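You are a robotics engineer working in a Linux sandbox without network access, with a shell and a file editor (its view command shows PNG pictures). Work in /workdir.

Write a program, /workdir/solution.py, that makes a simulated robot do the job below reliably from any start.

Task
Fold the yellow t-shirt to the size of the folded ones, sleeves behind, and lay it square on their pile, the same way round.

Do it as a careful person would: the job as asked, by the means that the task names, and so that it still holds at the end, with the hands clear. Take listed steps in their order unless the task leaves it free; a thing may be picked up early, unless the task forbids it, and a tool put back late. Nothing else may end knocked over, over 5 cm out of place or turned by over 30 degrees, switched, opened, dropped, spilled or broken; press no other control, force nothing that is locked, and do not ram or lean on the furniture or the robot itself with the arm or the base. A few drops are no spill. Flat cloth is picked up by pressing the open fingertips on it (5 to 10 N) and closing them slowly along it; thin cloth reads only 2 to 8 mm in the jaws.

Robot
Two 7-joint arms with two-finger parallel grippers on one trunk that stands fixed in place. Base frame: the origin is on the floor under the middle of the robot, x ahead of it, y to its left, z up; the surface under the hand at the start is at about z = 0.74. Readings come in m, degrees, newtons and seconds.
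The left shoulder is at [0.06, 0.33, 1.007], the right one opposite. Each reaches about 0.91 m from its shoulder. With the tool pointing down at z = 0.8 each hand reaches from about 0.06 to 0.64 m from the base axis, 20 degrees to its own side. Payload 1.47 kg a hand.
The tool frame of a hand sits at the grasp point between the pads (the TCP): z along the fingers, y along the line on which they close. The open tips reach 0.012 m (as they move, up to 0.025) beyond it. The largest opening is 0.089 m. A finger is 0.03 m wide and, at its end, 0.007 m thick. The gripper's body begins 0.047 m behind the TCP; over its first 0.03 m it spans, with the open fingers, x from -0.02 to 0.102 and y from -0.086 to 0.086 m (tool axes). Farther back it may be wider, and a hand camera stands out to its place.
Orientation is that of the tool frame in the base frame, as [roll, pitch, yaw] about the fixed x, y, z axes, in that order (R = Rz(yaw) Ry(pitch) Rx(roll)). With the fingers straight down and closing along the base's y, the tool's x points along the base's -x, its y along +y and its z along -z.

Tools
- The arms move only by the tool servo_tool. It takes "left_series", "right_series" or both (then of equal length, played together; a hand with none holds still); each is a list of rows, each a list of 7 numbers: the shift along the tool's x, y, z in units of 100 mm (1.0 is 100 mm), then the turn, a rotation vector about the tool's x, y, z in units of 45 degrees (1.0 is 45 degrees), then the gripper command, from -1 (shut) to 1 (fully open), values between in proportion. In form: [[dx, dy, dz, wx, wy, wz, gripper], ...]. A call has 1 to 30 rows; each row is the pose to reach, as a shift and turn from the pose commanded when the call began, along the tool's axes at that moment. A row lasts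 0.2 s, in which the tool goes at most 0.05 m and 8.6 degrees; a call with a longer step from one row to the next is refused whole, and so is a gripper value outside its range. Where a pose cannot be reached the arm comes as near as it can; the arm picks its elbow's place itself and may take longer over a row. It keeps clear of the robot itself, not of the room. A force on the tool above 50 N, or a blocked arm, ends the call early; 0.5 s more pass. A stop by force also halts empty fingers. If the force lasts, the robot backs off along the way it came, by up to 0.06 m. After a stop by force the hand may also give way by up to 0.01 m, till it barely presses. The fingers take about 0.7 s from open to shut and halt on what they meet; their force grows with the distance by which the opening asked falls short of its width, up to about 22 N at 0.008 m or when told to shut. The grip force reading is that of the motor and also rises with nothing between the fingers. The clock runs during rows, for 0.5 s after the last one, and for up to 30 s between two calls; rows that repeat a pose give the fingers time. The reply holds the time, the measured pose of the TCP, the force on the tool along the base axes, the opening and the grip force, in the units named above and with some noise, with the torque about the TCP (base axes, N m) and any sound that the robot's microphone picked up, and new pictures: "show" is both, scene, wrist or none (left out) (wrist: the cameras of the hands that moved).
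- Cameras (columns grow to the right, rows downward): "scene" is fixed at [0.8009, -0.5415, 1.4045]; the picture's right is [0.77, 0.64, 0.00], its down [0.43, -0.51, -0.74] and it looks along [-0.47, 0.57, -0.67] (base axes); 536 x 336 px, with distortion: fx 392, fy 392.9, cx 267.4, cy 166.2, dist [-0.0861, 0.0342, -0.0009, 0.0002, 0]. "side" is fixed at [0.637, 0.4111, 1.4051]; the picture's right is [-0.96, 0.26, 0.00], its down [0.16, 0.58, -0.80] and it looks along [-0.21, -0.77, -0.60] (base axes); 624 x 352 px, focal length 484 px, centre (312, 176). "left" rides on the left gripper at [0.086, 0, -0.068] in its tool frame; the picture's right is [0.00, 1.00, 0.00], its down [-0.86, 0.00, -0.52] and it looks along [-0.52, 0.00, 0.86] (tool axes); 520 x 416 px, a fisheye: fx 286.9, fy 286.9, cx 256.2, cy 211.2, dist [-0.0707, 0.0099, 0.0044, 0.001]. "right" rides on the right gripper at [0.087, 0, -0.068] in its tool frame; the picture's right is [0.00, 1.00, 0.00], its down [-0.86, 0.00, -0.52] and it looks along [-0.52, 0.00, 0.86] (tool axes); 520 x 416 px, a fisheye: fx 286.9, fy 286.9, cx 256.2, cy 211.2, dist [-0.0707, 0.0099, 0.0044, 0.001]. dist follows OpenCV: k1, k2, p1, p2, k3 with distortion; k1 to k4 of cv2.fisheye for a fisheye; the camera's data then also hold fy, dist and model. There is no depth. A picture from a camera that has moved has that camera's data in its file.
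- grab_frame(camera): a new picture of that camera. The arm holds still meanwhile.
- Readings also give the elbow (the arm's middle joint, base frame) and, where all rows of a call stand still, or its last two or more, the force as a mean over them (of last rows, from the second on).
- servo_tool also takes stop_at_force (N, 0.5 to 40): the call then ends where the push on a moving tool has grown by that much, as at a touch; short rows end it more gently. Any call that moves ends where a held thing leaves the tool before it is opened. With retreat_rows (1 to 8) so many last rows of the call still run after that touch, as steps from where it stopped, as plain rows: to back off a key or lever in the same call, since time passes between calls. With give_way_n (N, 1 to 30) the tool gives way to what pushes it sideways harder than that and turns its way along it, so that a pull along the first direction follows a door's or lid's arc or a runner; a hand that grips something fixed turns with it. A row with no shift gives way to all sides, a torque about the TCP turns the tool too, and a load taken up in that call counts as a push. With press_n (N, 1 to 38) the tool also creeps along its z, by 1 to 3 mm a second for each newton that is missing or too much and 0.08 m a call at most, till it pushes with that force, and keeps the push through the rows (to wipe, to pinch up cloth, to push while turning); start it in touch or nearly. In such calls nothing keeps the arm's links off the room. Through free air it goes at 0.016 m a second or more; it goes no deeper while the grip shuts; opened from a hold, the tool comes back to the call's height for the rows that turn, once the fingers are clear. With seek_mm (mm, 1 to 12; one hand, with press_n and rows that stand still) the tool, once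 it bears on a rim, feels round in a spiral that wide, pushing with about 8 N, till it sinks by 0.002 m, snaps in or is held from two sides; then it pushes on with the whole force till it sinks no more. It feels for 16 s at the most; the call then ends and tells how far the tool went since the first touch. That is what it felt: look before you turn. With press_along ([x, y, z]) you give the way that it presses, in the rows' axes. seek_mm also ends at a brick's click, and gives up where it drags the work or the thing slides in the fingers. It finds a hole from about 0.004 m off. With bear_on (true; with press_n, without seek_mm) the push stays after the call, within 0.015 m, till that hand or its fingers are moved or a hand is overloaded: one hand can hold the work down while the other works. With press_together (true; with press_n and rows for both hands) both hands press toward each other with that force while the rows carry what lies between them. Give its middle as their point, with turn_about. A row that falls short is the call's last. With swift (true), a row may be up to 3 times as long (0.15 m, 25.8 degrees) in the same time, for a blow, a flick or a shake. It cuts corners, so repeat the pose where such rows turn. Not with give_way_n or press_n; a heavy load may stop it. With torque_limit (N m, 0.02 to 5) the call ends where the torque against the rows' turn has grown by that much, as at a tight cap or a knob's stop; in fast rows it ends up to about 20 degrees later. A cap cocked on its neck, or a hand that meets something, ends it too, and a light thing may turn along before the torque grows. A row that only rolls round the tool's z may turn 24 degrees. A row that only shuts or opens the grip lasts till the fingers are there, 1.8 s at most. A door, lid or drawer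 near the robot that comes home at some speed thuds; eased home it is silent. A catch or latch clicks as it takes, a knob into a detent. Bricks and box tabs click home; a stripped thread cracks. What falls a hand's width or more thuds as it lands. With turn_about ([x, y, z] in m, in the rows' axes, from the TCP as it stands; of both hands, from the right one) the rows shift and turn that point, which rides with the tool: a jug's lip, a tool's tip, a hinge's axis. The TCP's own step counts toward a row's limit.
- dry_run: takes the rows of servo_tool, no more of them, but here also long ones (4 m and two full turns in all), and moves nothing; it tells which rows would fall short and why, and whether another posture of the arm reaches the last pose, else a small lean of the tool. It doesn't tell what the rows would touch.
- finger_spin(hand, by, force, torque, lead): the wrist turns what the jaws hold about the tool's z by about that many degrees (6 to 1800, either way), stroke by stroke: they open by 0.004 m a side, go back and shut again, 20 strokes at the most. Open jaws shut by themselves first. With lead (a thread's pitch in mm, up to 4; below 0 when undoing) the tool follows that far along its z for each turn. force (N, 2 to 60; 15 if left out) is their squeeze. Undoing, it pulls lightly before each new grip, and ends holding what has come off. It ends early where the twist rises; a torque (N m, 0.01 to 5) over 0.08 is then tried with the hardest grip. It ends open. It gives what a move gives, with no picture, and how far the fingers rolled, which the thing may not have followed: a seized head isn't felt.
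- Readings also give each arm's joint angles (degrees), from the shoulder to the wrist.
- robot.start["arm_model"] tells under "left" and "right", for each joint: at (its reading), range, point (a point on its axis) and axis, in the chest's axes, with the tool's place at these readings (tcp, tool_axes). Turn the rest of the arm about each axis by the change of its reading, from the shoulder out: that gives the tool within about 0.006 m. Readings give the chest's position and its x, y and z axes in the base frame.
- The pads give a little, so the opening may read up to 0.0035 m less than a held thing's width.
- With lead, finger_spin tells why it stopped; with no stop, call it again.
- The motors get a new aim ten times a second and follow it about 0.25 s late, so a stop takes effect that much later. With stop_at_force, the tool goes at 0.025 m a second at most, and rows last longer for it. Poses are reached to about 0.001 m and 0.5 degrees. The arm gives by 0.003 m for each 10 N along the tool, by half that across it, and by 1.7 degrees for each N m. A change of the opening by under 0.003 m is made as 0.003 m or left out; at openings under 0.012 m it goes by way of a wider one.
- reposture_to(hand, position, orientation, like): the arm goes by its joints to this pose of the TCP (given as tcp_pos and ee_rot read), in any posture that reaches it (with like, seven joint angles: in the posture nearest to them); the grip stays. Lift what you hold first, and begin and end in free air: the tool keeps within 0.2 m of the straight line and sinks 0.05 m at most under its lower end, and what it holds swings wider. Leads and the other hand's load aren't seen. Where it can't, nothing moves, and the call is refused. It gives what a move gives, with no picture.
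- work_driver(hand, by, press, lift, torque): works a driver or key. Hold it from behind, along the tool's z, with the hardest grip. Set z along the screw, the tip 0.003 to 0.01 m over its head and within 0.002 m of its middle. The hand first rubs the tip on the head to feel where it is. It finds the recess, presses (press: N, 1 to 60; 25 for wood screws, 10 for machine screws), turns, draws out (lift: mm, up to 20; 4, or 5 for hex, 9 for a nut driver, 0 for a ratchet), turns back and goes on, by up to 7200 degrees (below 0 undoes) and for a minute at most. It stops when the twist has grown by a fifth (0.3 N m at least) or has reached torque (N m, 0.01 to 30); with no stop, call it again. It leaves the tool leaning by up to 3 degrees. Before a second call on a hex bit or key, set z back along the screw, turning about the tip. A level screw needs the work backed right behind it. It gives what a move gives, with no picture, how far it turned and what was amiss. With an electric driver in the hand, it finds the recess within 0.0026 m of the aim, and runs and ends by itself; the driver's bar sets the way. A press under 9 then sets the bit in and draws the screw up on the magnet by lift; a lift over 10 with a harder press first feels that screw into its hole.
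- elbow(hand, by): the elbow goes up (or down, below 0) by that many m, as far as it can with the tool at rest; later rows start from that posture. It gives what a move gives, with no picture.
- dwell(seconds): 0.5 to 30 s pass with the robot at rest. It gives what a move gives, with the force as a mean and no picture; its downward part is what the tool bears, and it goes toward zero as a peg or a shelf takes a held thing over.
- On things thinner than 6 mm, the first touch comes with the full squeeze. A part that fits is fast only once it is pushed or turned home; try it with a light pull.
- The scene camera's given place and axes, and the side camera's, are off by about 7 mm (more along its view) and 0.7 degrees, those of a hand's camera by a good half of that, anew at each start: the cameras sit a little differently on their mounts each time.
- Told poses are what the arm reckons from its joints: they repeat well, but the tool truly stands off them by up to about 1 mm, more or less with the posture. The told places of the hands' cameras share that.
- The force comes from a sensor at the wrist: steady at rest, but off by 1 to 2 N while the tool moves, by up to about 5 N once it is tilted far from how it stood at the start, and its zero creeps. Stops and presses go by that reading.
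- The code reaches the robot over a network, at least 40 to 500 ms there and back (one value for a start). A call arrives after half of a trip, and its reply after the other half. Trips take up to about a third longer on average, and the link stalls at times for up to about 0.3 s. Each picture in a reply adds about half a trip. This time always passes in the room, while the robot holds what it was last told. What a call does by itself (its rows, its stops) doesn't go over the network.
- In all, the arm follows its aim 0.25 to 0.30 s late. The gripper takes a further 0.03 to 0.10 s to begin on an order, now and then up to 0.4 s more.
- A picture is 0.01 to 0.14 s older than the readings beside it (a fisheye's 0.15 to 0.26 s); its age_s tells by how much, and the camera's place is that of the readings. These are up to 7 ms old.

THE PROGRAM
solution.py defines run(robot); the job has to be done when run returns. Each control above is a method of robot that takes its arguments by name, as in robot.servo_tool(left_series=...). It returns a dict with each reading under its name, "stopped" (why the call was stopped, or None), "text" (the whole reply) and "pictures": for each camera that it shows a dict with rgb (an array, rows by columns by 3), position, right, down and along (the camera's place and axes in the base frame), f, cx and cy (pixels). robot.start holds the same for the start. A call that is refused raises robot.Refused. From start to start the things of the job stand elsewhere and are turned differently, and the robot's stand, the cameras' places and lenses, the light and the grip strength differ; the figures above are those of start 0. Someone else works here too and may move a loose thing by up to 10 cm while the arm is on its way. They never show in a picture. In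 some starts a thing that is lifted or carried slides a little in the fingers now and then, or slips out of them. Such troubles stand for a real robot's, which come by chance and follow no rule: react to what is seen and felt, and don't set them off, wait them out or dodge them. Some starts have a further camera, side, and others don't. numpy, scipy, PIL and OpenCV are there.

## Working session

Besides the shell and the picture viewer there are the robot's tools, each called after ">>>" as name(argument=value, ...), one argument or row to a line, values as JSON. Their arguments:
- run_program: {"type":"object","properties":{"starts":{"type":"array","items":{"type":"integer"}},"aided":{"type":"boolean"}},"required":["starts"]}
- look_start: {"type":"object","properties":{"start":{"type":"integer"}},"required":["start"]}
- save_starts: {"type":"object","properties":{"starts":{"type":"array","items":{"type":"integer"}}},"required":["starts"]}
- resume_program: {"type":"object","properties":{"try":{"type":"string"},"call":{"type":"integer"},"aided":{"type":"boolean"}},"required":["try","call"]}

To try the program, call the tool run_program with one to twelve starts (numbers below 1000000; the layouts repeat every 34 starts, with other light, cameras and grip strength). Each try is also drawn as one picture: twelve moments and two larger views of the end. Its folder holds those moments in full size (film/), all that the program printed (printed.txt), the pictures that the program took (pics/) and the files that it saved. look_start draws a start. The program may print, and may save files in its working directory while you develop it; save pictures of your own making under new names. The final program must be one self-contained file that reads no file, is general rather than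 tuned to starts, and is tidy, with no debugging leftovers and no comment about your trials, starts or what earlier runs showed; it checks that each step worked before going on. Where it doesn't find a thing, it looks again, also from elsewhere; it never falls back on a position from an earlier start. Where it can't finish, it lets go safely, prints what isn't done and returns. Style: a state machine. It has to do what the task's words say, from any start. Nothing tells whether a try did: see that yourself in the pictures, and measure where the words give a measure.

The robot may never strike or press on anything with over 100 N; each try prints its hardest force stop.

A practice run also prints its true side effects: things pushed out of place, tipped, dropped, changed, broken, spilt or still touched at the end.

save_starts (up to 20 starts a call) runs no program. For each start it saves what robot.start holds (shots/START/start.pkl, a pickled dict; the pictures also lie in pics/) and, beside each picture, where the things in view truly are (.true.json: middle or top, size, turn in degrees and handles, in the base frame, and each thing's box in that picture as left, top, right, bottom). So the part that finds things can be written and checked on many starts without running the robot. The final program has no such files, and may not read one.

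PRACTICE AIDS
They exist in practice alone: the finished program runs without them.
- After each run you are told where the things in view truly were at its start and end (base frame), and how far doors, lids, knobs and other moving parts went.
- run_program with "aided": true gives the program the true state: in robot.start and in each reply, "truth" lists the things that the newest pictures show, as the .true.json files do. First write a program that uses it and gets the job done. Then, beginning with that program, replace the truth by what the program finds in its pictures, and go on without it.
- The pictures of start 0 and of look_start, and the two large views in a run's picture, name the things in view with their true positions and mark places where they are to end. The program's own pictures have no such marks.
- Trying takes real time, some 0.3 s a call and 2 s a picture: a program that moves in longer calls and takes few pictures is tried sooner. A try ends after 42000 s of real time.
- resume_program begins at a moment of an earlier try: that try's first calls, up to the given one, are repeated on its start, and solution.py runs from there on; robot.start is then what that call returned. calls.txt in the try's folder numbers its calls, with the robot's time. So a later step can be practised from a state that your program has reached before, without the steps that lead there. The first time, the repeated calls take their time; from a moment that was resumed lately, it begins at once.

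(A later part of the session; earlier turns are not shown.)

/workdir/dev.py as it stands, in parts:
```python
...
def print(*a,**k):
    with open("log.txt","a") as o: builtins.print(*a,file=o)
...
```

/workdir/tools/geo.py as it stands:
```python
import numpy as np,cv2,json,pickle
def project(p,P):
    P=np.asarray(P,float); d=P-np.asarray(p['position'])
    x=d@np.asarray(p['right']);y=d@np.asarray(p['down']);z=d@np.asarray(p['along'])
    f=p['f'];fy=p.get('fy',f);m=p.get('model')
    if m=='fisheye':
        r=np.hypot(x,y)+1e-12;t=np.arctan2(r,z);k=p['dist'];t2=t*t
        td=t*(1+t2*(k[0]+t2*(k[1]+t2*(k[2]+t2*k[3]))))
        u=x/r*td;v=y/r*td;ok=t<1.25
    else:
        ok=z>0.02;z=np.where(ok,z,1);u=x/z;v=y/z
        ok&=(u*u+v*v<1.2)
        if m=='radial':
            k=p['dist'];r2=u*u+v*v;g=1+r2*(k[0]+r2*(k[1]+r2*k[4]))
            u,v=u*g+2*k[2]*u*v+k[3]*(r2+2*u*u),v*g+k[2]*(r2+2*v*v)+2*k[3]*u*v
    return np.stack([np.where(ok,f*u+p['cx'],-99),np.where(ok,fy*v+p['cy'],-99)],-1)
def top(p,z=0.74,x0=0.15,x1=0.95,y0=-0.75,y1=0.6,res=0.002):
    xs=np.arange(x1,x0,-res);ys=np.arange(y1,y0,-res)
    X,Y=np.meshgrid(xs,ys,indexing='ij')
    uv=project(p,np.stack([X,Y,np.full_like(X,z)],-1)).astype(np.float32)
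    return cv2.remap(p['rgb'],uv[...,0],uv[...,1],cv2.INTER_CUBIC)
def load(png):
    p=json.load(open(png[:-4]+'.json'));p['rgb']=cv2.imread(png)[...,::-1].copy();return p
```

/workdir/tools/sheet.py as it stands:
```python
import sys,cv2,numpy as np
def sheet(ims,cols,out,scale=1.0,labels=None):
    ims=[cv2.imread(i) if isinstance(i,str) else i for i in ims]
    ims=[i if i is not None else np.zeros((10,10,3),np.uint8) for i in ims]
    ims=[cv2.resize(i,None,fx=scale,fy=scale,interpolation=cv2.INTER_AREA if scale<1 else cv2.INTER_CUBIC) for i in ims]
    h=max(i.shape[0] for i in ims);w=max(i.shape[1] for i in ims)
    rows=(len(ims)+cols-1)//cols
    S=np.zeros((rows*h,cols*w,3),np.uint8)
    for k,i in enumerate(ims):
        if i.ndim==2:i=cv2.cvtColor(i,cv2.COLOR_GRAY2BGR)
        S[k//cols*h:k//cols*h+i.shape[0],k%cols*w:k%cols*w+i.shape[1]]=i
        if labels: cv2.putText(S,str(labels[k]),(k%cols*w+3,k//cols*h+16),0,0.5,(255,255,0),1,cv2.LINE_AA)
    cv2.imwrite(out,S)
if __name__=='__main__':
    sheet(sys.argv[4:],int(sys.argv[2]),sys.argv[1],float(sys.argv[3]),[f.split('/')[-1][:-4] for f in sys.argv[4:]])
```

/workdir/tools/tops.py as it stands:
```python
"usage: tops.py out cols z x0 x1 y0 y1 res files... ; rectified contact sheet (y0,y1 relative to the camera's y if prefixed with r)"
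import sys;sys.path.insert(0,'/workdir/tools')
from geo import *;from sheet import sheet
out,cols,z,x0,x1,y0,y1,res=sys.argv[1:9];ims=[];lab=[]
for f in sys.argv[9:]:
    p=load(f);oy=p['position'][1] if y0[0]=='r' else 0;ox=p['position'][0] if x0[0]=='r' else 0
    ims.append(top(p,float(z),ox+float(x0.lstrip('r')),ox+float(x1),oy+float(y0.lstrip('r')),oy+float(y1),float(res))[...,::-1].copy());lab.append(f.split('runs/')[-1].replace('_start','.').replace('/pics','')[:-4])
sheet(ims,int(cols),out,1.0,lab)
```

View /workdir/v/a.png

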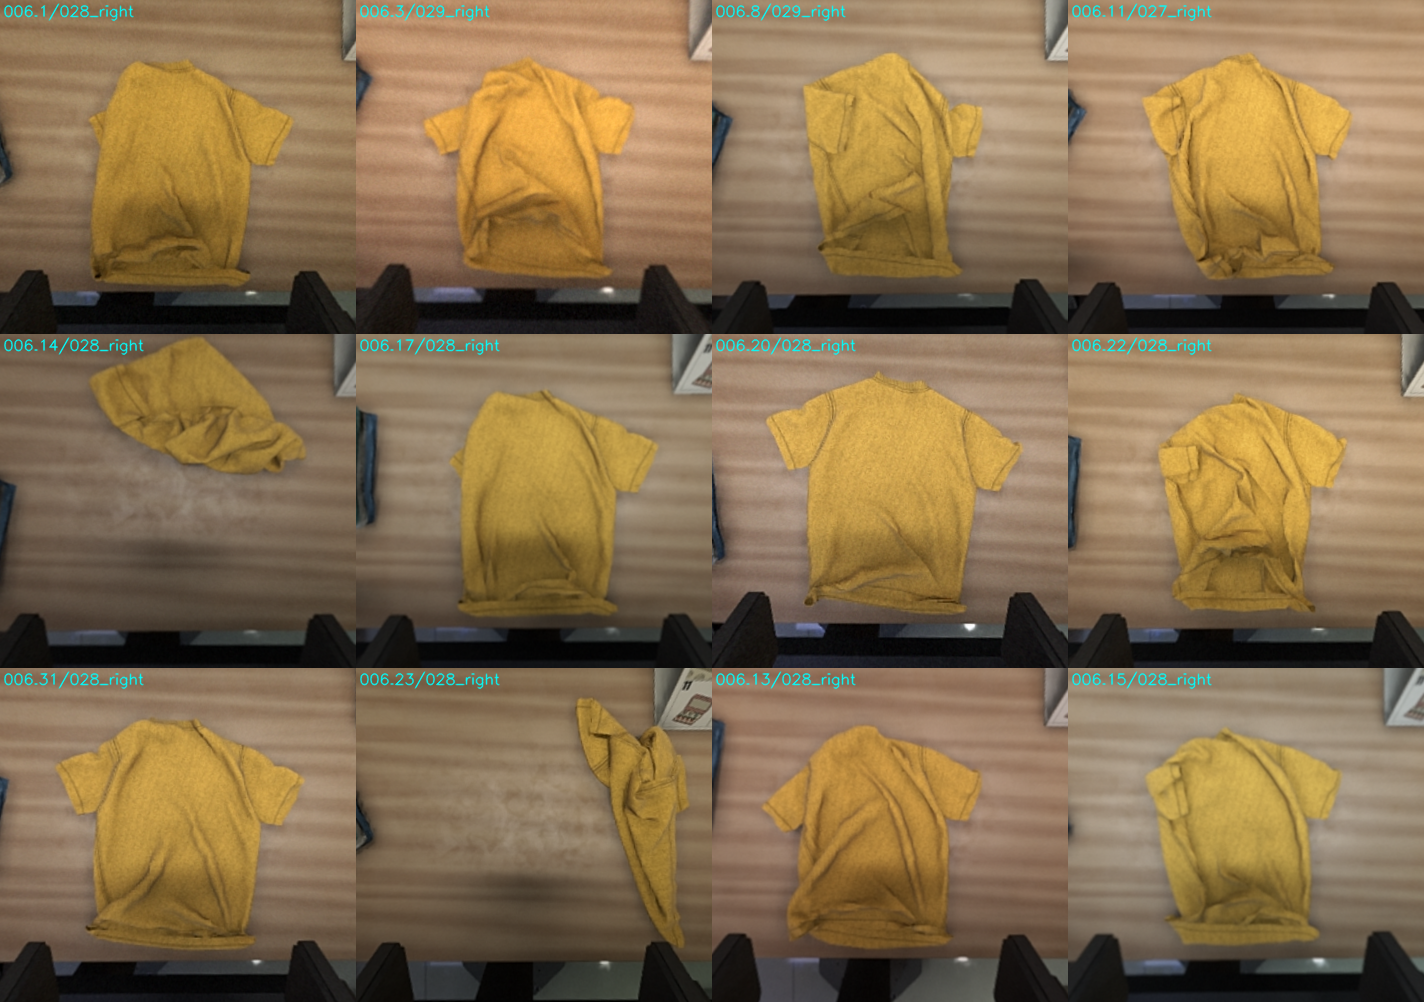

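View /workdir/v/b.png

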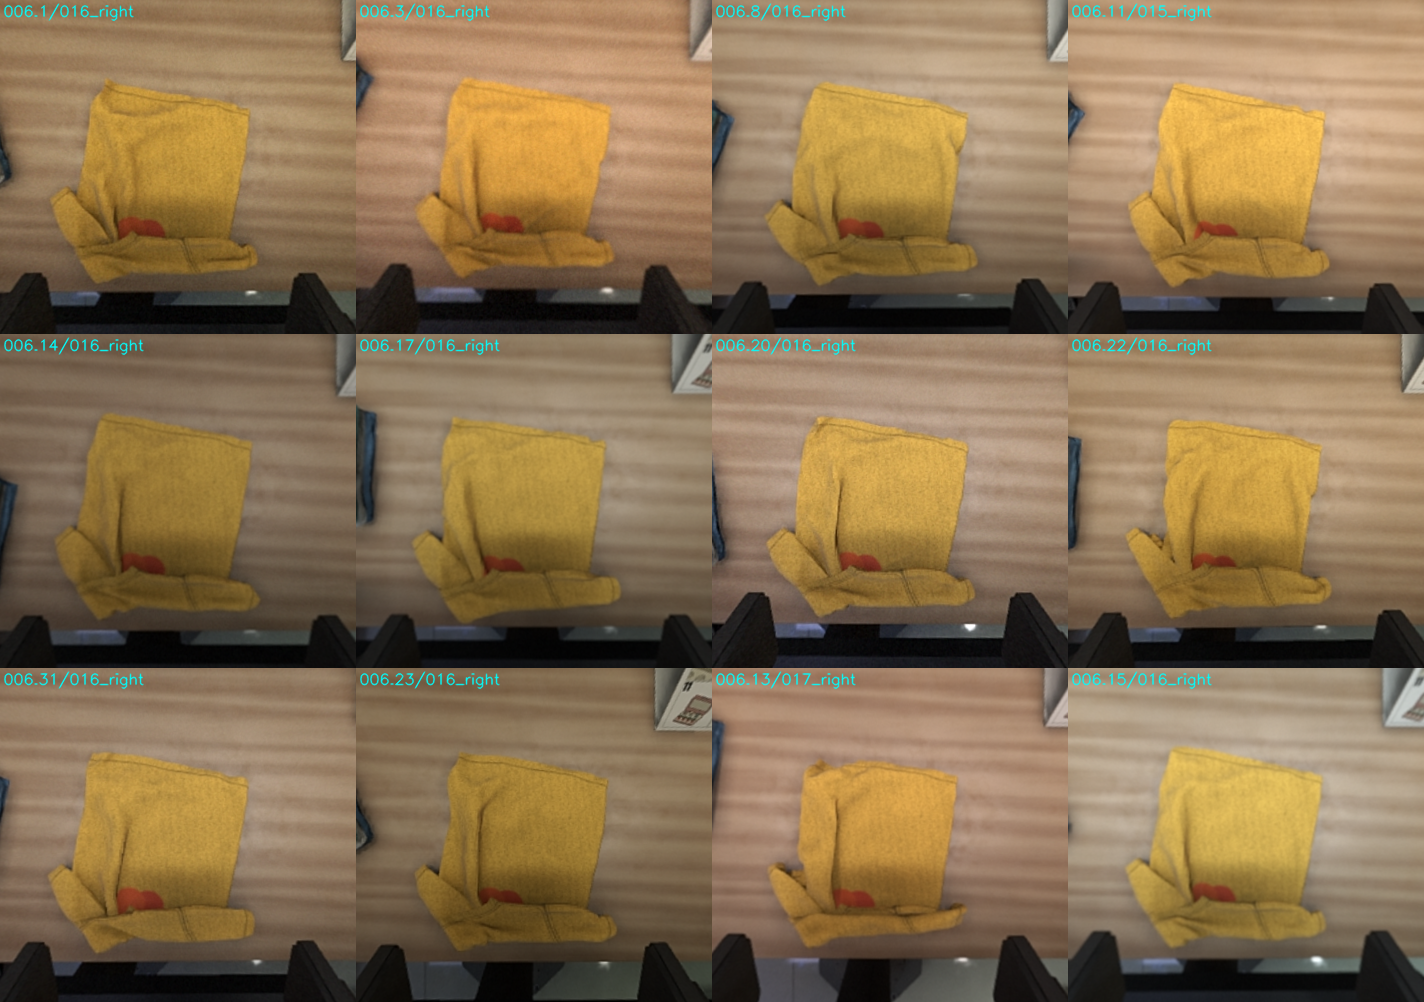

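```bash
cd /workdir; ls runs/006_start31/pics/*.png | xargs -n1 basename | tr '\n' ' '; cat runs/006_start31/log.txt | sed -n '28,200p' | cut -c1-170; R=runs/006_start20/pics; S=runs/006_start31/pics
python3 tools/tops.py v/a.png 4 .745 .18 .75 -.42 .18 .0017 $R/031_left.png $R/039_left.png $R/048_left.png $R/057_right.png $R/066_right.png $R/075_left.png
python3 tools/sheet.py v/b.png 4 0.68 $R/033_left.png $R/034_left.png $R/035_left.png $R/042_left.png $R/043_left.png $R/044_left.png $R/068_left.png $R/070_left.png $R/071_left.png $R/078_left.png $R/079_left.png $R/080_left.png $R/080_right.png $R/081_right.png $R/082_left.png $R/084_right.png
```

```text
000_left.png 000_right.png 000_scene.png 000_side.png 004_left.png 004_right.png 012_left.png 012_right.png 012_scene.png 013_scene.png 016_right.png 024_left.png 024_right.png 024_scene.png 025_scene.png 028_right.png 031_left.png 033_left.png 034_left.png 035_left.png 039_left.png 042_left.png 043_left.png 044_left.png 048_left.png 051_right.png 052_right.png 054_right.png 058_right.png 060_right.png 062_right.png 063_right.png 067_right.png 069_left.png 069_right.png 071_left.png 071_right.png 072_left.png 072_right.png 076_left.png 079_left.png 080_left.png 081_left.png 081_right.png 081_scene.png 082_left.png 082_right.png 082_scene.png 083_left.png 083_right.png 083_scene.png 084_left.png 084_scene.png 085_right.png 087_right.png 089_right.png 090_left.png 090_right.png 090_scene.png #22 [56.6|1525] l(0.330,0.360,1.120) w88.8 F(-0.1,0.1,0.0) r(0.412,-0.224,1.147) w88.8 F(-0.3,0.4,0.3)
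#23 pic right
#24 [59.8|1533] l(0.413,-0.220,1.028) w88.8 F(0.2,-0.1,0.1) r(0.330,-0.398,1.121) w88.8 F(0.3,-0.4,0.6)
#25 pic left
[[0.275, -0.363, 0.765], [0.291, -0.075, 0.755], [0.584, -0.018, 0.748], [0.56, -0.445, 0.748]] [0.659, -0.234, 0.742] 0.83
frame [ 0.283 -0.219] [ 0.9992052  -0.03986191] 0.3962990831771983
[[0.275, -0.363, 0.765], [0.291, -0.075, 0.755], [0.584, -0.018, 0.748], [0.56, -0.445, 0.748]] [0.659, -0.234, 0.742] 0.83
#26 [61.4|1538] l(0.557,-0.023,0.866) w30.0 F(-1.0,-0.9,0.6)
#27 [62.9|1551] l(0.561,-0.018,0.767) w30.0 F(-0.8,0.4,4.4)
#28 [64.3|1574] l(0.562,-0.033,0.767) w2.5 F(-0.4,1.3,5.0)
#29 [67.7|1618] l(0.543,-0.254,0.779) w2.5 F(0.0,-0.1,0.1)
#30 [69.6|1636] l(0.538,-0.284,0.885) w25.2 F(0.2,-0.2,0.4)
#31 [71.3|1638] l(0.411,-0.219,1.047) w88.8 F(-0.2,-0.1,0.3) r(0.330,-0.400,1.120) w88.8 F(0.2,0.1,0.3)
#32 pic left
[[0.275, -0.363, 0.765], [0.315, -0.081, 0.76], [0.576, -0.253, 0.76], [0.56, -0.445, 0.748]] [0.659, -0.234, 0.742] 0.69
#33 [73.1|1643] l(0.327,-0.086,0.865) w30.0 F(-0.1,0.3,-0.1)
#34 [74.6|1656] l(0.327,-0.088,0.768) w30.5 F(-0.7,-0.2,7.4)
#35 [76.0|1681] l(0.327,-0.102,0.769) w3.1 F(-0.5,2.8,10.2)
#36 [78.9|1735] l(0.324,-0.184,0.780) w3.1 F(-0.2,0.3,0.2)
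#37 [81.5|1760] l(0.321,-0.212,0.856) w25.2 F(-0.1,0.1,-0.1) left hand out of reach, approached as far as the arm can: row 5 (row 5: the arm would meet the other arm; sho
#38 [83.8|1765] l(0.321,-0.213,0.857) w88.8 F(-0.1,0.3,-0.1) r(0.329,-0.401,1.120) w88.8 F(0.3,0.0,0.4) left hand out of reach, approached as far as the arm can: row 1 (r
#39 pic left
[[0.265, -0.364, 0.765], [0.312, -0.185, 0.762], [0.574, -0.253, 0.759], [0.56, -0.445, 0.748]] [0.659, -0.234, 0.742] 0.68
#40 [87.2|1773] l(0.331,0.361,1.119) w88.8 F(-0.1,0.0,-0.1) r(0.535,-0.441,0.865) w30.0 F(0.2,0.3,0.2)
#41 [88.7|1786] r(0.536,-0.442,0.767) w30.0 F(-0.6,0.6,3.7)
#42 [90.1|1810] r(0.536,-0.428,0.767) w2.0 F(0.3,-0.9,4.4)
#43 [93.7|1876] r(0.545,-0.190,0.779) w2.0 F(-0.6,-0.5,1.6)
#44 [96.3|1907] r(0.546,-0.159,0.884) w24.9 F(-0.3,-0.7,1.7)
#45 [98.6|1914] l(0.330,0.361,1.119) w88.8 F(-0.1,0.1,0.1) r(0.413,-0.219,1.048) w88.8 F(0.0,0.8,0.2)
#46 pic right
[[0.246, -0.265, 0.745], [0.312, -0.185, 0.762], [0.573, -0.251, 0.756], [0.557, -0.199, 0.755]] [0.659, -0.233, 0.742] 0.49
#47 [101.0|1919] r(0.258,-0.263,0.865) w30.0 F(0.2,-0.1,0.4)
#48 [102.6|1941] r(0.259,-0.263,0.769) w31.1 F(-2.6,-1.9,15.2)
#49 [104.0|1968] r(0.262,-0.248,0.770) w3.6 F(-0.1,-2.7,14.1)
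#50 [107.2|2056] r(0.254,-0.371,0.780) w2.0 F(1.0,1.4,-0.5)
#51 [109.0|2111] r(0.252,-0.401,0.884) w24.9 F(0.9,1.2,-0.7)
#52 [111.1|2117] l(0.331,0.358,1.120) w88.8 F(-0.3,0.1,0.1) r(0.411,-0.222,1.047) w88.5 F(-0.2,0.8,0.4)
#53 pic right
#54 [114.1|2129] l(0.295,-0.136,0.867) w40.0 F(0.2,-0.1,0.0) r(0.291,-0.300,0.869) w40.0 F(0.2,0.5,0.2)
#55 [116.6|2177] l(0.296,-0.139,0.769) w40.0 F(0.0,0.0,0.1) r(0.290,-0.301,0.770) w40.0 F(0.2,0.4,2.8)
#56 [118.1|2213] l(0.316,-0.138,0.768) w0.0 F(-0.3,-0.1,0.1) r(0.310,-0.302,0.769) w5.6 F(-1.0,1.8,8.0)
#57 [123.0|2356] l(0.624,-0.145,0.792) w0.0 F(-0.1,0.0,0.0) r(0.624,-0.315,0.791) w3.6 F(0.9,0.1,0.1)
#58 [125.7|2389] l(0.652,-0.143,0.895) w24.9 F(-0.3,-0.2,0.1) r(0.653,-0.316,0.894) w24.4 F(1.2,-0.1,0.2)
#59 [128.4|2400] l(0.507,-0.229,0.996) w88.5 F(-0.2,-0.1,0.3) r(0.331,-0.399,1.122) w88.8 F(0.2,0.3,0.5)
#60 pic left
[[0.659, -0.39, 0.743], [0.542, -0.292, 0.789], [0.56, -0.252, 0.753], [0.534, -0.204, 0.755]] [0.642, -0.216, 0.742] 0.28
#61 [131.2|2407] l(0.454,-0.227,0.880) w59.6 F(0.2,0.0,0.3)
#62 [132.8|2423] l(0.455,-0.225,0.778) w59.6 F(0.0,-0.1,0.4)
#63 [135.3|2486] l(0.468,-0.227,0.768) w10.1 F(2.1,-0.5,6.0)
#64 [140.9|2695] l(0.582,-0.230,1.100) w8.4 F(0.1,-0.3,-0.3) r(0.531,-0.397,0.980) w88.8 F(1.2,1.2,-0.9)
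#65 [146.1|2884] l(0.569,0.139,1.073) w7.6 F(-0.1,-0.3,-0.5) r(0.503,-0.040,0.999) w88.8 F(0.9,1.0,-0.5)
#66 [147.9|2948] l(0.570,0.176,1.072) w7.6 F(0.1,-0.2,-0.6) r(0.498,-0.005,1.002) w88.8 F(0.8,1.3,-0.5)
#67 [150.8|3048] l(0.430,0.195,0.908) w7.6 F(0.2,-0.1,0.0)
#68 pic right
#69 [153.0|3114] l(0.374,0.203,0.846) w7.6 F(0.6,-0.6,0.4) left hand out of reach, approached as far as the arm can: row 5 (row 5: the arm would meet the robot's body; sh
#70 pic right
#71 [154.7|3162] l(0.375,0.203,0.846) w39.5 F(0.1,-0.4,0.3) left hand out of reach, approached as far as the arm can: row 1 (row 1: the arm would meet the robot's body; s
#72 pic right
#73 [156.2|3197] l(0.383,0.201,0.866) w88.8 F(0.3,-0.2,0.1) r(0.464,-0.084,1.026) w88.8 F(1.0,1.1,-0.3) left hand out of reach, approached as far as the arm can: row 1 (r
[[0.6, 0.272, 0.752], [0.517, 0.122, 0.815], [0.469, 0.203, 0.838], [0.422, 0.167, 0.817]] [0.548, 0.149, 0.817] 0.26
```

View /workdir/v/a.png

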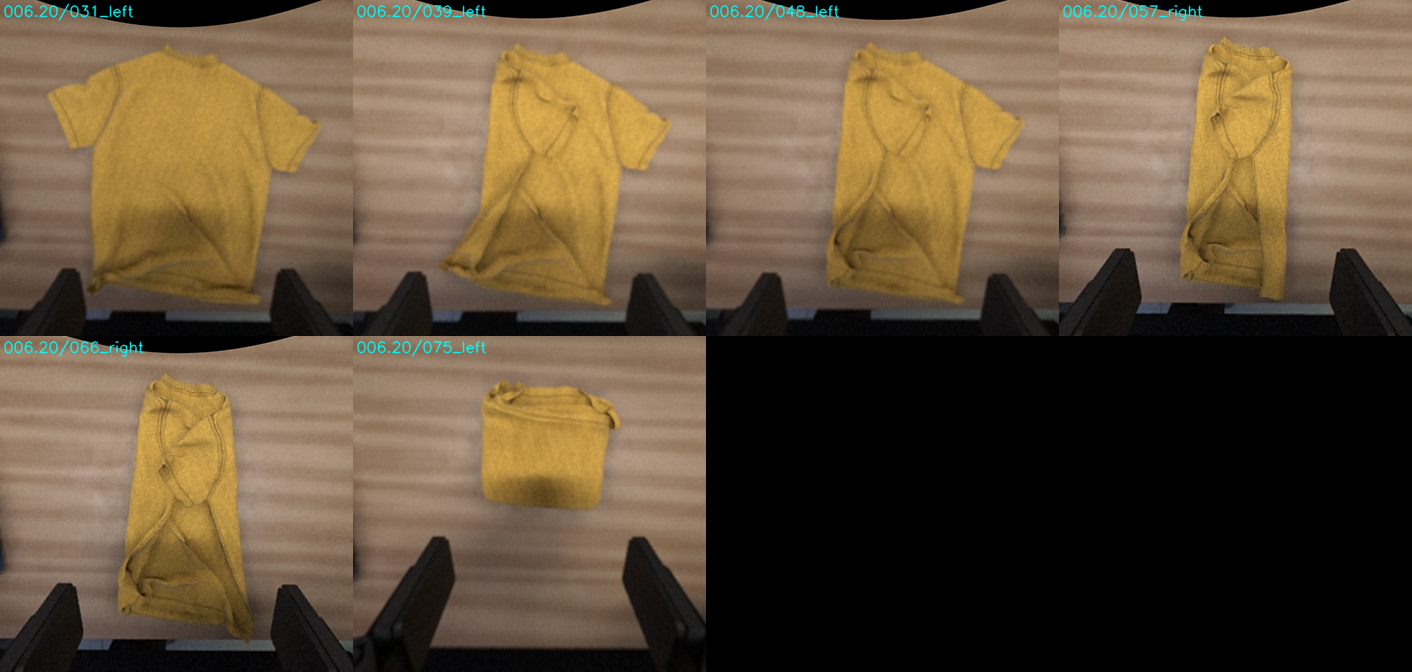

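View /workdir/v/b.png

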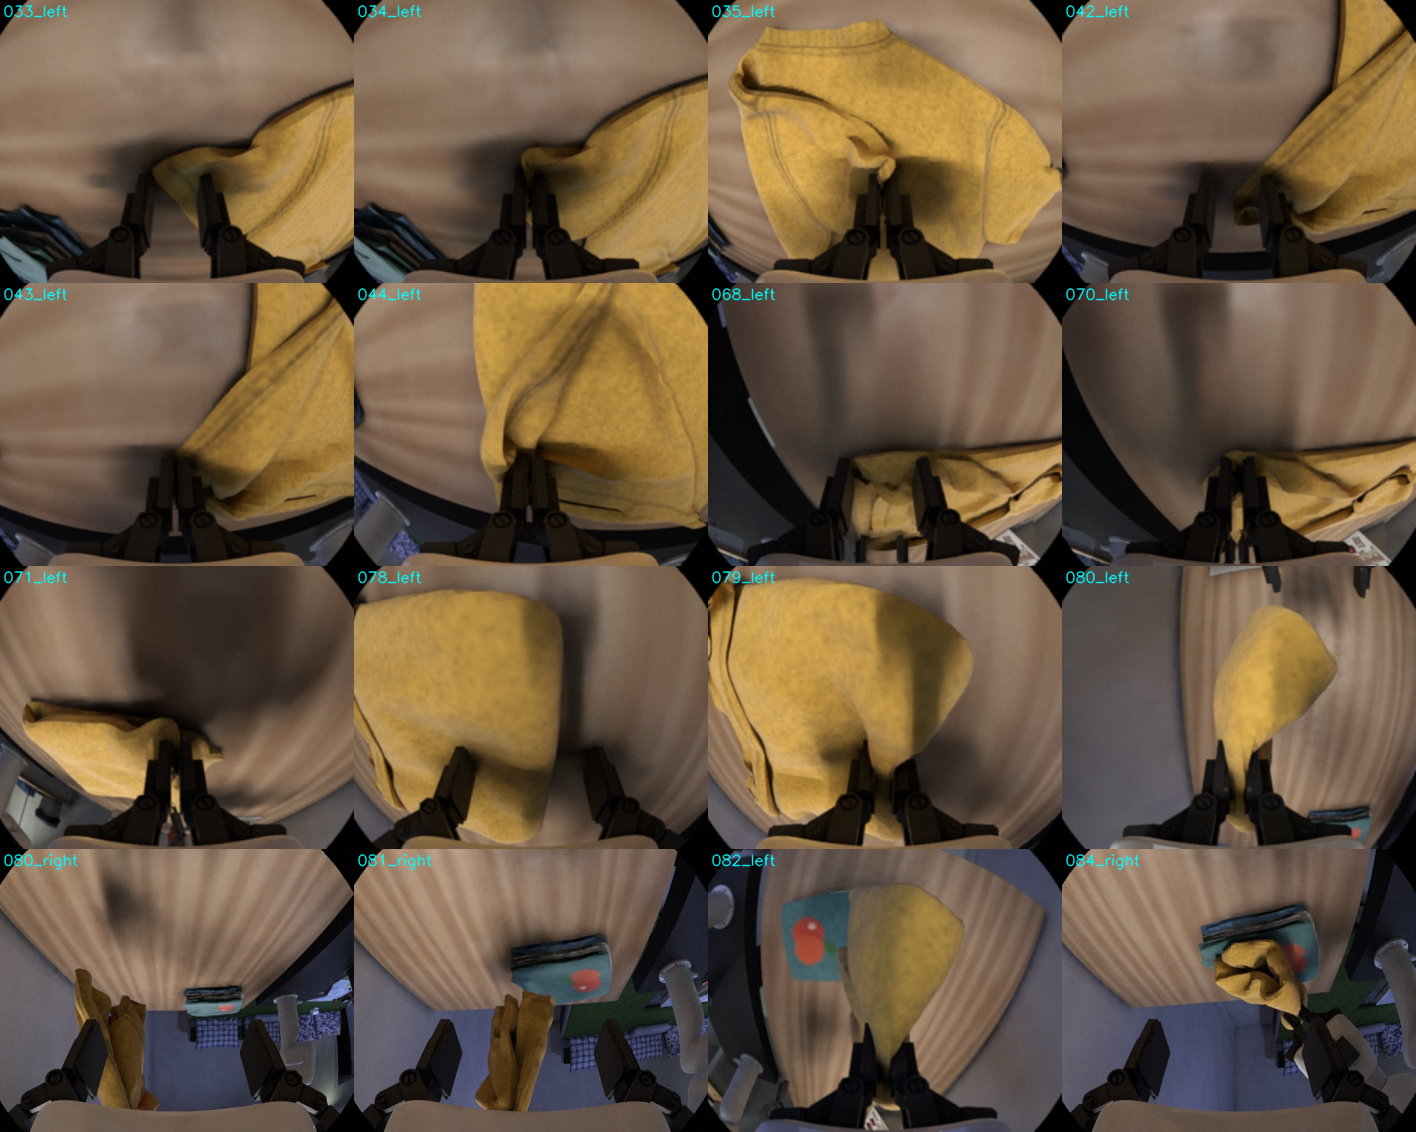

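```bash
cd /workdir; R=runs/006_start20/pics; S=runs/006_start31/pics; ls $R/08*.png $R/09*.png | xargs -n1 basename | tr '\n' ' '
python3 tools/sheet.py v/b.png 3 0.9 $R/081_right.png $R/082_right.png $R/086_right.png $R/089_left.png $S/082_right.png $S/083_right.png $S/085_right.png $S/087_right.png $S/090_left.png
```

```text
080_left.png 080_right.png 080_scene.png 081_left.png 081_right.png 081_scene.png 082_left.png 082_right.png 082_scene.png 083_left.png 083_scene.png 084_right.png 086_right.png 088_right.png 089_left.png 089_right.png 089_scene.png ls: cannot access 'runs/006_start20/pics/09*.png': No such file or directory
```

View /workdir/v/b.png

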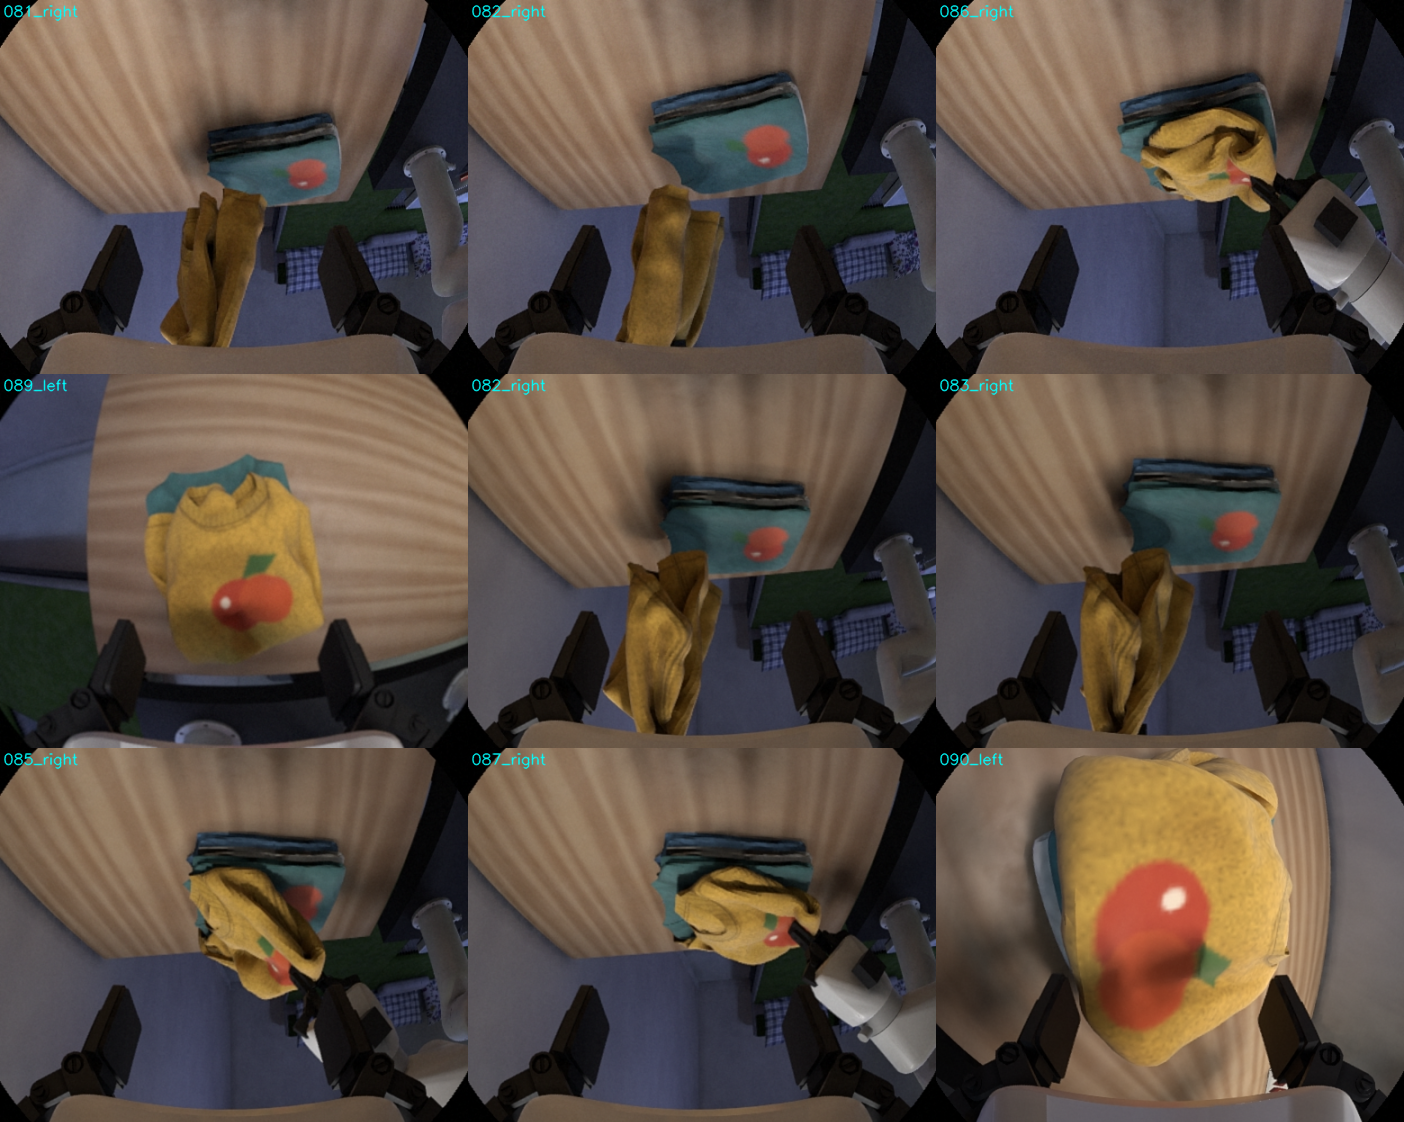

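```bash
cd /workdir; for s in 1 3 8 11 14 17 20 22 31 23 13 15; do echo "== $s"; grep -E "^#(7|16|17|18|19|20) |taut" runs/006_start$s/log.txt | cut -c1-135 | sed -E 's/\[[0-9.|]+\] //; s/stopped.*/STOP/; s/[lr]\([-0-9.,]+\) //g' | tr '\n' ';'; echo; done; python3 - <<'E'
import pickle,numpy as np
s=pickle.load(open('shots/1/start.pkl','rb'));m=s['arm_model']['left']
print(m.keys() if isinstance(m,dict) else type(m));print(m)
E
python3 tools/sheet.py v/b.png 4 0.68 $(for s in 1 3 20 31; do ls runs/006_start$s/pics/02[45]_left.png runs/006_start$s/pics/02[45]_right.png | head -2; ls runs/006_start$s/pics/02[456]_scene.png| head -2; done)
```

```text
== 1
#7 w4.8 F(0.8,-0.1,3.6) w5.7 F(-1.0,-1.3,6.8);taut 0.292;#16 w50.0 F(0.3,0.1,3.4) w50.0 F(0.0,0.0,2.9);#17 w4.4 F(0.4,-0.5,4.0) w4.4 F(0.4,-0.1,3.2);#18 w3.6 F(0.5,-0.1,-1.1) w3.6 F(0.3,-1.7,-0.3);#19 w3.6 F(0.3,-1.8,-0.9) w3.6 F(0.3,-0.1,-0.6) STOP;taut 0.257;#20 w3.6 F(0.7,-1.4,0.5) w3.6 F(0.4,1.4,0.4);
== 3
#7 w5.3 F(1.0,0.3,4.1) w5.7 F(0.3,-0.8,4.4);taut 0.286;#16 w36.1 F(-0.4,0.2,6.4) w35.0 F(-0.2,-0.5,3.3);#17 w1.5 F(-0.3,0.5,5.0) w3.0 F(0.1,0.5,3.3);#18 w1.5 F(0.4,-0.1,-0.3) w3.0 F(0.2,-0.1,-0.2);#19 w1.5 F(0.0,-1.7,-0.2) w3.0 F(-0.1,1.6,-0.2) STOP;taut 0.278;#20 w1.5 F(0.7,-1.2,0.5) w3.0 F(0.1,1.1,0.1);
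== 8
#7 w5.2 F(0.6,0.2,3.1) w5.6 F(-0.9,-0.9,6.7);taut 0.286;#16 w35.2 F(-0.7,0.2,6.9) w35.2 F(0.4,0.1,4.3);#17 w2.0 F(-0.6,0.4,6.5) w5.2 F(-0.3,-0.3,5.3);#18 w2.0 F(-2.7,1.2,-0.5) w4.8 F(1.5,0.7,0.0);#19 w2.0 F(-2.5,-0.8,-0.7) w4.8 F(1.6,1.9,0.2) STOP;taut 0.245;#20 w2.0 F(0.1,-0.5,0.0) w4.8 F(0.5,0.3,-0.3);
== 11
#7 w5.2 F(1.0,-0.4,5.1) w5.2 F(-0.5,-0.4,4.2);taut 0.283;#16 w34.8 F(0.2,-0.1,4.3) w34.8 F(0.0,-0.4,5.3);#17 w6.1 F(-0.4,-0.1,5.7) w3.2 F(0.7,0.6,3.6);#18 w2.9 F(0.5,-0.7,-0.5) w3.2 F(2.0,0.2,0.8);#19 w2.9 F(0.5,-2.5,-1.4) w3.2 F(2.0,2.2,0.9) STOP;taut 0.259;#20 w2.9 F(0.3,-3.6,0.3) w3.2 F(0.3,3.4,0.5);
== 14
#7 w5.7 F(0.7,0.8,3.4) w17.5 F(-1.7,-1.1,6.8);taut 0.293;#16 w35.0 F(-0.5,0.3,2.8) w34.6 F(-0.3,-0.2,3.3);#17 w2.7 F(-0.1,-0.1,3.8) w4.2 F(0.7,0.7,3.2);#18 w1.5 F(0.0,0.0,-0.4) w3.4 F(-0.1,-0.2,-0.4);#19 w1.5 F(0.3,-1.7,-0.4) w3.4 F(-0.1,1.2,-0.3) STOP;taut 0.252;#20 w0.0 F(0.3,0.1,-0.1) w3.4 F(-0.3,0.1,-0.3) STOP;
== 17
#7 w5.5 F(0.6,0.2,3.7) w5.5 F(-0.7,-0.5,4.3);taut 0.292;#16 w49.3 F(-0.7,1.2,5.5) w50.4 F(-0.2,-0.3,3.6);#17 w4.4 F(-0.4,-0.4,4.9) w4.4 F(1.2,0.9,3.1);#18 w4.0 F(0.5,-0.4,0.0) w4.0 F(1.2,0.7,-0.2);#19 w4.0 F(0.7,-2.0,-0.2) w4.0 F(1.0,2.4,-0.4) STOP;taut 0.269;#20 w4.0 F(0.3,-1.1,0.3) w4.0 F(0.4,1.3,-0.2);
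== 20
#7 w4.4 F(0.4,0.2,4.1) w5.6 F(-1.2,-0.9,6.1);taut 0.282;#16 w34.8 F(-1.0,0.0,4.1) w34.8 F(0.3,-0.1,2.6);#17 w2.7 F(-0.6,0.0,3.2) w3.6 F(-0.4,1.5,3.6);#18 w2.7 F(0.3,-0.2,-0.5) w3.2 F(-0.2,0.2,-0.3);#19 w2.7 F(0.3,-1.9,-0.3) w3.2 F(0.1,1.9,-0.2) STOP;taut 0.276;#20 w2.7 F(0.3,-1.3,-0.3) w3.2 F(0.1,1.4,0.5);
== 22
#7 w5.3 F(0.0,0.6,3.6) w5.0 F(-0.2,-0.3,2.3);taut 0.287;#16 w35.3 F(-1.0,0.9,5.6) w34.7 F(-1.2,0.7,5.4);#17 w2.0 F(0.1,-0.5,5.0) w4.3 F(-0.7,1.0,5.0);#18 w2.0 F(0.3,-0.5,-0.1) w4.3 F(0.0,-0.5,-0.2);#19 w2.0 F(0.4,-1.9,0.2) w4.3 F(-0.3,1.6,-0.6) STOP;taut 0.241;#20 w2.0 F(0.1,-0.2,0.0) w4.3 F(0.0,0.1,-0.2);
== 31
#7 w5.6 F(1.4,0.6,6.4) w5.6 F(-0.5,-1.0,6.6);taut 0.296;#16 w35.3 F(0.0,0.0,3.0) w35.3 F(-0.6,-0.3,5.4);#17 w2.5 F(0.5,-0.1,3.5) w3.1 F(0.8,0.3,4.5);#18 w2.5 F(0.3,-0.4,0.0) w3.1 F(-0.1,0.8,-0.3);#19 w2.5 F(0.4,-2.3,0.0) w3.1 F(-0.1,2.5,-0.1) STOP;taut 0.287;#20 w2.5 F(0.2,-1.5,0.6) w3.1 F(0.4,1.9,0.5);
== 23
#7 w5.2 F(1.3,-0.1,4.1) w5.2 F(-1.2,-0.3,5.4);taut 0.279;#16 w29.6 F(-0.5,0.5,6.2) w29.6 F(-1.1,-0.3,7.0);#17 w2.3 F(-0.6,0.6,4.7) w4.1 F(0.3,0.4,6.0);#18 w0.0 F(0.3,1.4,0.4) w4.1 F(0.3,0.0,-0.8) STOP;#19 w0.0 F(0.2,1.5,0.3) w4.1 F(-0.4,0.1,-0.8);taut 0.54;#20 w0.0 F(0.0,0.5,0.7) w4.1 F(0.0,0.1,0.4);
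== 13
#7 w4.8 F(1.0,0.3,5.0) w5.3 F(-0.3,-0.7,4.4);taut 0.285;#16 w34.7 F(0.1,-0.4,4.1) w35.2 F(-0.1,0.0,1.8);#17 w3.9 F(-0.4,0.0,4.6) w3.2 F(0.5,1.0,4.6);#18 w2.3 F(-2.2,-1.7,-4.0) w3.2 F(0.1,-0.1,-0.4);#19 w2.3 F(-1.7,-2.8,-3.9) w3.2 F(0.2,1.6,-0.5) STOP;taut 0.258;#20 w2.3 F(0.5,-2.0,0.5) w3.2 F(0.2,1.6,0.5);
== 15
#7 w5.2 F(0.7,0.4,2.7) w5.5 F(-0.9,-0.5,5.6);taut 0.282;#16 w35.1 F(0.3,0.1,3.3) w34.8 F(0.2,-0.3,3.6);#17 w4.9 F(-0.2,0.0,3.6) w5.2 F(0.3,0.5,4.2);#18 w2.0 F(-0.6,0.5,-0.2) w4.9 F(-0.1,-0.2,-0.6);#19 w2.0 F(-0.9,-1.2,0.3) w4.9 F(0.0,1.6,0.1) STOP;taut 0.254;#20 w2.0 F(0.5,-1.2,0.4) w4.9 F(0.2,1.4,0.4);
dict_keys(['at', 'range', 'point', 'axis', 'slides', 'tcp', 'tool_axes'])
{'at': [26.44, 6.2, 12.06, 90.91, -1.28, 82.99, -141.34], 'range': [[-175.0, 175.0], [-116.0, 118.0], [-175.0, 175.0], [-3.0, 181.0], [-175.0, 175.0], [-95.0, 178.0], [-175.0, 175.0]], 'point': [[0.06, 0.33, 0.0], [0.06, 0.33, 0.0], [0.0883, 0.3159, 0.2913], [0.1291, 0.2834, 0.2857], [0.4033, 0.0668, 0.3211], [0.4033, 0.0668, 0.3211], [0.4628, 0.0194, 0.2242]], 'axis': [[0.0, 0.0, -1.0], [0.4452, 0.8954, 0.0], [-0.0966, 0.0481, -0.9942], [0.6214, 0.7832, -0.0226], [-0.7759, 0.6191, 0.1212], [0.6237, 0.7817, -0.0003], [-0.0004, 0.0008, 1.0]], 'slides': [False, False, False, False, False, False, False], 'tcp': [0.4628, 0.0193, 0.0744], 'tool_axes': [[-1.0, -0.0012, -0.0004], [-0.0012, 1.0, -0.0008], [0.0004, -0.0008, -1.0]]}
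```

View /workdir/v/b.png

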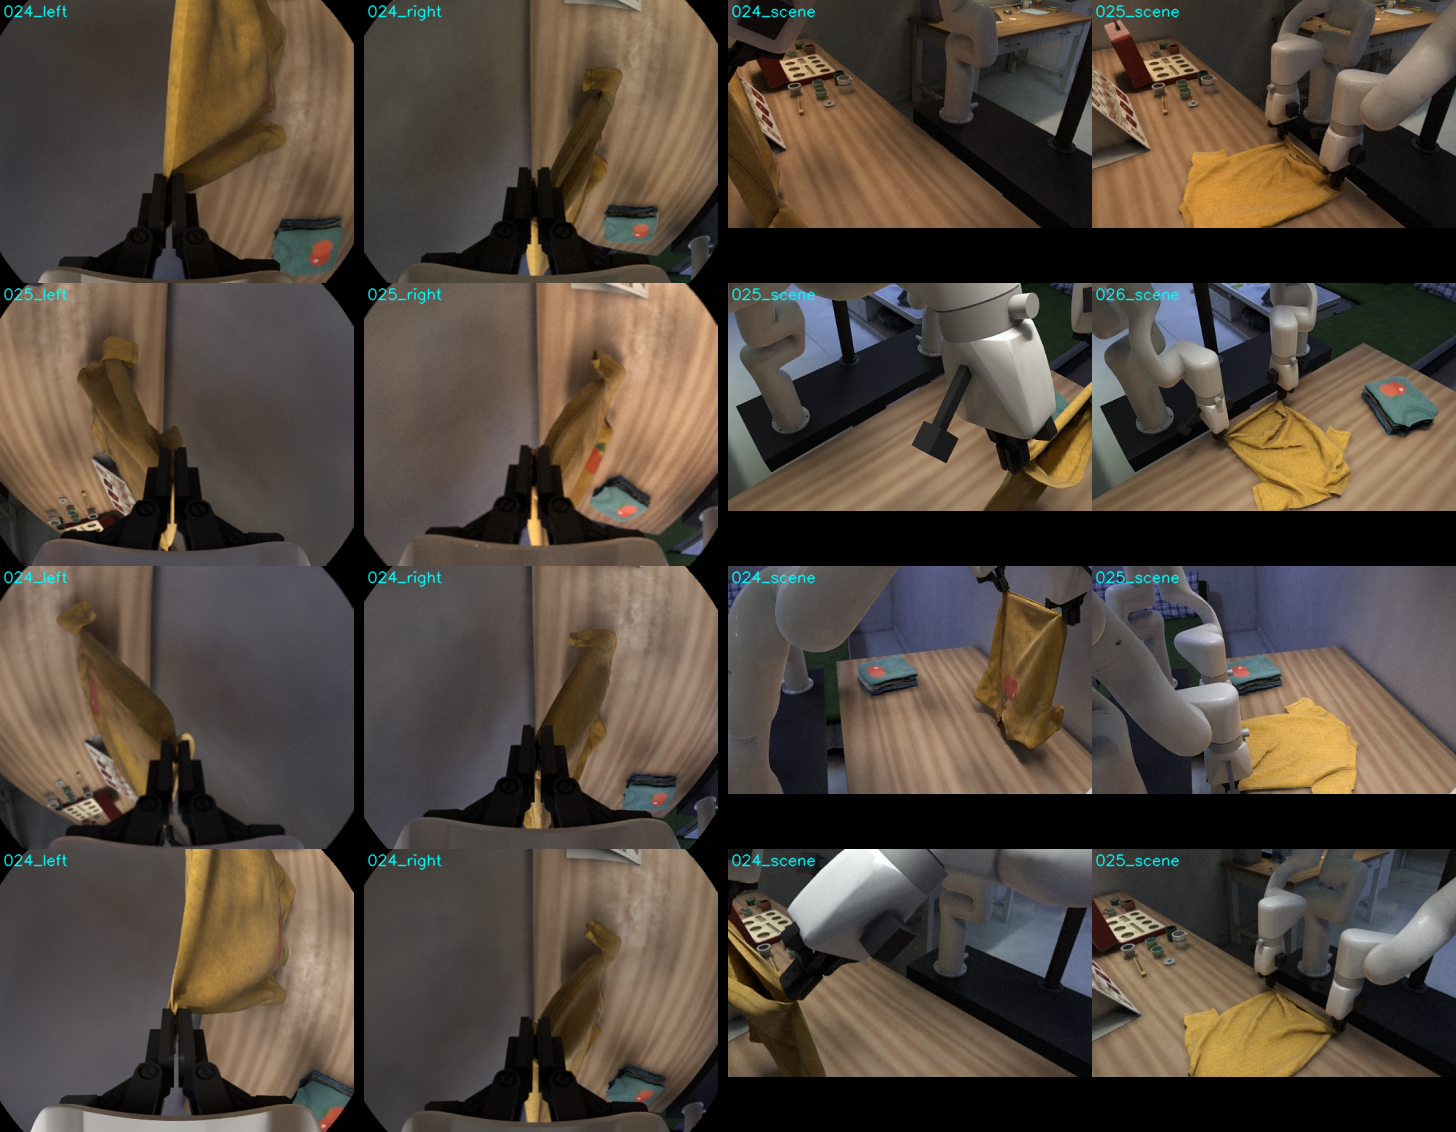

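```bash
cd /workdir
python3 tools/tops.py v/a.png 4 .745 .1 1.1 -.9 .35 .0035 $(for s in 1 3 8 13 17 23 31 15; do ls runs/006_start$s/pics/004_right.png; done)
python3 tools/tops.py v/b.png 4 .745 .1 1.1 -.45 .8 .0035 $(for s in 1 3 8 13 17 23 31 15; do ls runs/006_start$s/pics/004_left.png; done)
python3 - <<'E'
import cv2,numpy as np
cv2.imwrite('v/a.png',np.vstack([cv2.imread('v/a.png'),cv2.imread('v/b.png')]))
import json
for n in range(34):
    T={}
    import glob
    for f in glob.glob(f'shots/{n}/pics/*.true.json'):
        for t in json.load(open(f))['things']:T[t['name']]=t
    g=lambda k:np.round(T[k]['centre'][:2],2).tolist() if k in T else None
    print(n,'heap',g('yellow t-shirt'),'pile',g('folded teal t-shirt'),T.get('folded teal t-shirt',{}).get('yaw',np.nan)+90,'stopper',g('caddy stopper'),'leaf',g('leaflet'))
E
```

```text
0 heap [0.64, -0.17] pile [0.68, 0.26] 31.0 stopper None leaf None
1 heap [0.47, -0.21] pile [0.5, 0.25] 18.0 stopper [0.43, -0.66] leaf None
2 heap [0.65, -0.28] pile [0.55, 0.17] 22.0 stopper None leaf None
3 heap [0.56, -0.08] pile [0.56, 0.34] -23.0 stopper [0.43, -0.56] leaf None
4 heap [0.66, -0.15] pile [0.56, 0.23] -21.0 stopper None leaf None
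5 heap [0.62, -0.12] pile [0.48, 0.29] 9.0 stopper None leaf None
6 heap [0.61, -0.04] pile [0.58, 0.32] -15.0 stopper None leaf None
7 heap [0.62, -0.16] pile [0.6, 0.18] -3.0 stopper None leaf None
8 heap [0.48, -0.2] pile [0.48, 0.18] -16.0 stopper [0.43, -0.71] leaf [0.74, -0.72]
9 heap [0.61, -0.02] pile [0.57, 0.3] -15.0 stopper None leaf None
10 heap [0.51, -0.23] pile [0.5, 0.27] 31.0 stopper None leaf None
11 heap [0.55, -0.01] pile [0.52, 0.42] -27.0 stopper [0.43, -0.56] leaf [0.74, -0.56]
12 heap [0.65, -0.1] pile [0.54, 0.31] -9.0 stopper [0.53, -0.61] leaf None
13 heap [0.57, -0.03] pile [0.66, 0.32] -4.0 stopper [0.53, -0.56] leaf None
14 heap [0.46, -0.03] pile [0.4, 0.32] -6.0 stopper [0.43, -0.56] leaf [0.74, -0.56]
15 heap [0.47, -0.03] pile [0.51, 0.34] 30.0 stopper None leaf None
16 heap [0.63, -0.2] pile [0.53, 0.18] 7.0 stopper None leaf None
17 heap [0.48, 0.08] pile [0.52, 0.37] 2.0 stopper [0.43, -0.46] leaf None
18 heap [0.53, 0.08] pile [0.52, 0.41] 34.0 stopper None leaf None
19 heap [0.61, -0.11] pile [0.54, 0.36] 12.0 stopper None leaf None
20 heap [0.5, -0.1] pile [0.43, 0.28] 13.0 stopper [0.43, -0.66] leaf None
21 heap [0.5, 0.11] pile [0.47, 0.42] -22.0 stopper None leaf None
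22 heap [0.55, -0.06] pile [0.48, 0.27] 1.0 stopper [0.43, -0.61] leaf [0.74, -0.62]
23 heap [0.5, 0.01] pile [0.56, 0.32] 26.0 stopper [0.48, -0.51] leaf None
24 heap [0.64, -0.16] pile [0.64, 0.26] 20.0 stopper [0.58, -0.66] leaf None
25 heap [0.61, -0.02] pile [0.61, 0.38] -22.0 stopper None leaf None
26 heap [0.65, -0.25] pile [0.6, 0.14] -4.0 stopper None leaf None
27 heap [0.61, -0.15] pile [0.57, 0.2] 31.0 stopper [0.58, -0.61] leaf None
28 heap [0.62, -0.18] pile [0.56, 0.23] -7.0 stopper None leaf None
29 heap [0.59, -0.1] pile [0.5, 0.15] 29.0 stopper [0.48, -0.66] leaf None
30 heap [0.66, -0.3] pile [0.52, 0.11] -24.0 stopper None leaf None
31 heap [0.53, -0.31] pile [0.48, 0.19] -8.0 stopper [0.43, -0.76] leaf None
32 heap [0.61, 0.15] pile [0.59, 0.51] 28.0 stopper None leaf None
33 heap [0.55, 0.08] pile [0.67, 0.39] -1.0 stopper [0.53, -0.46] leaf None
```

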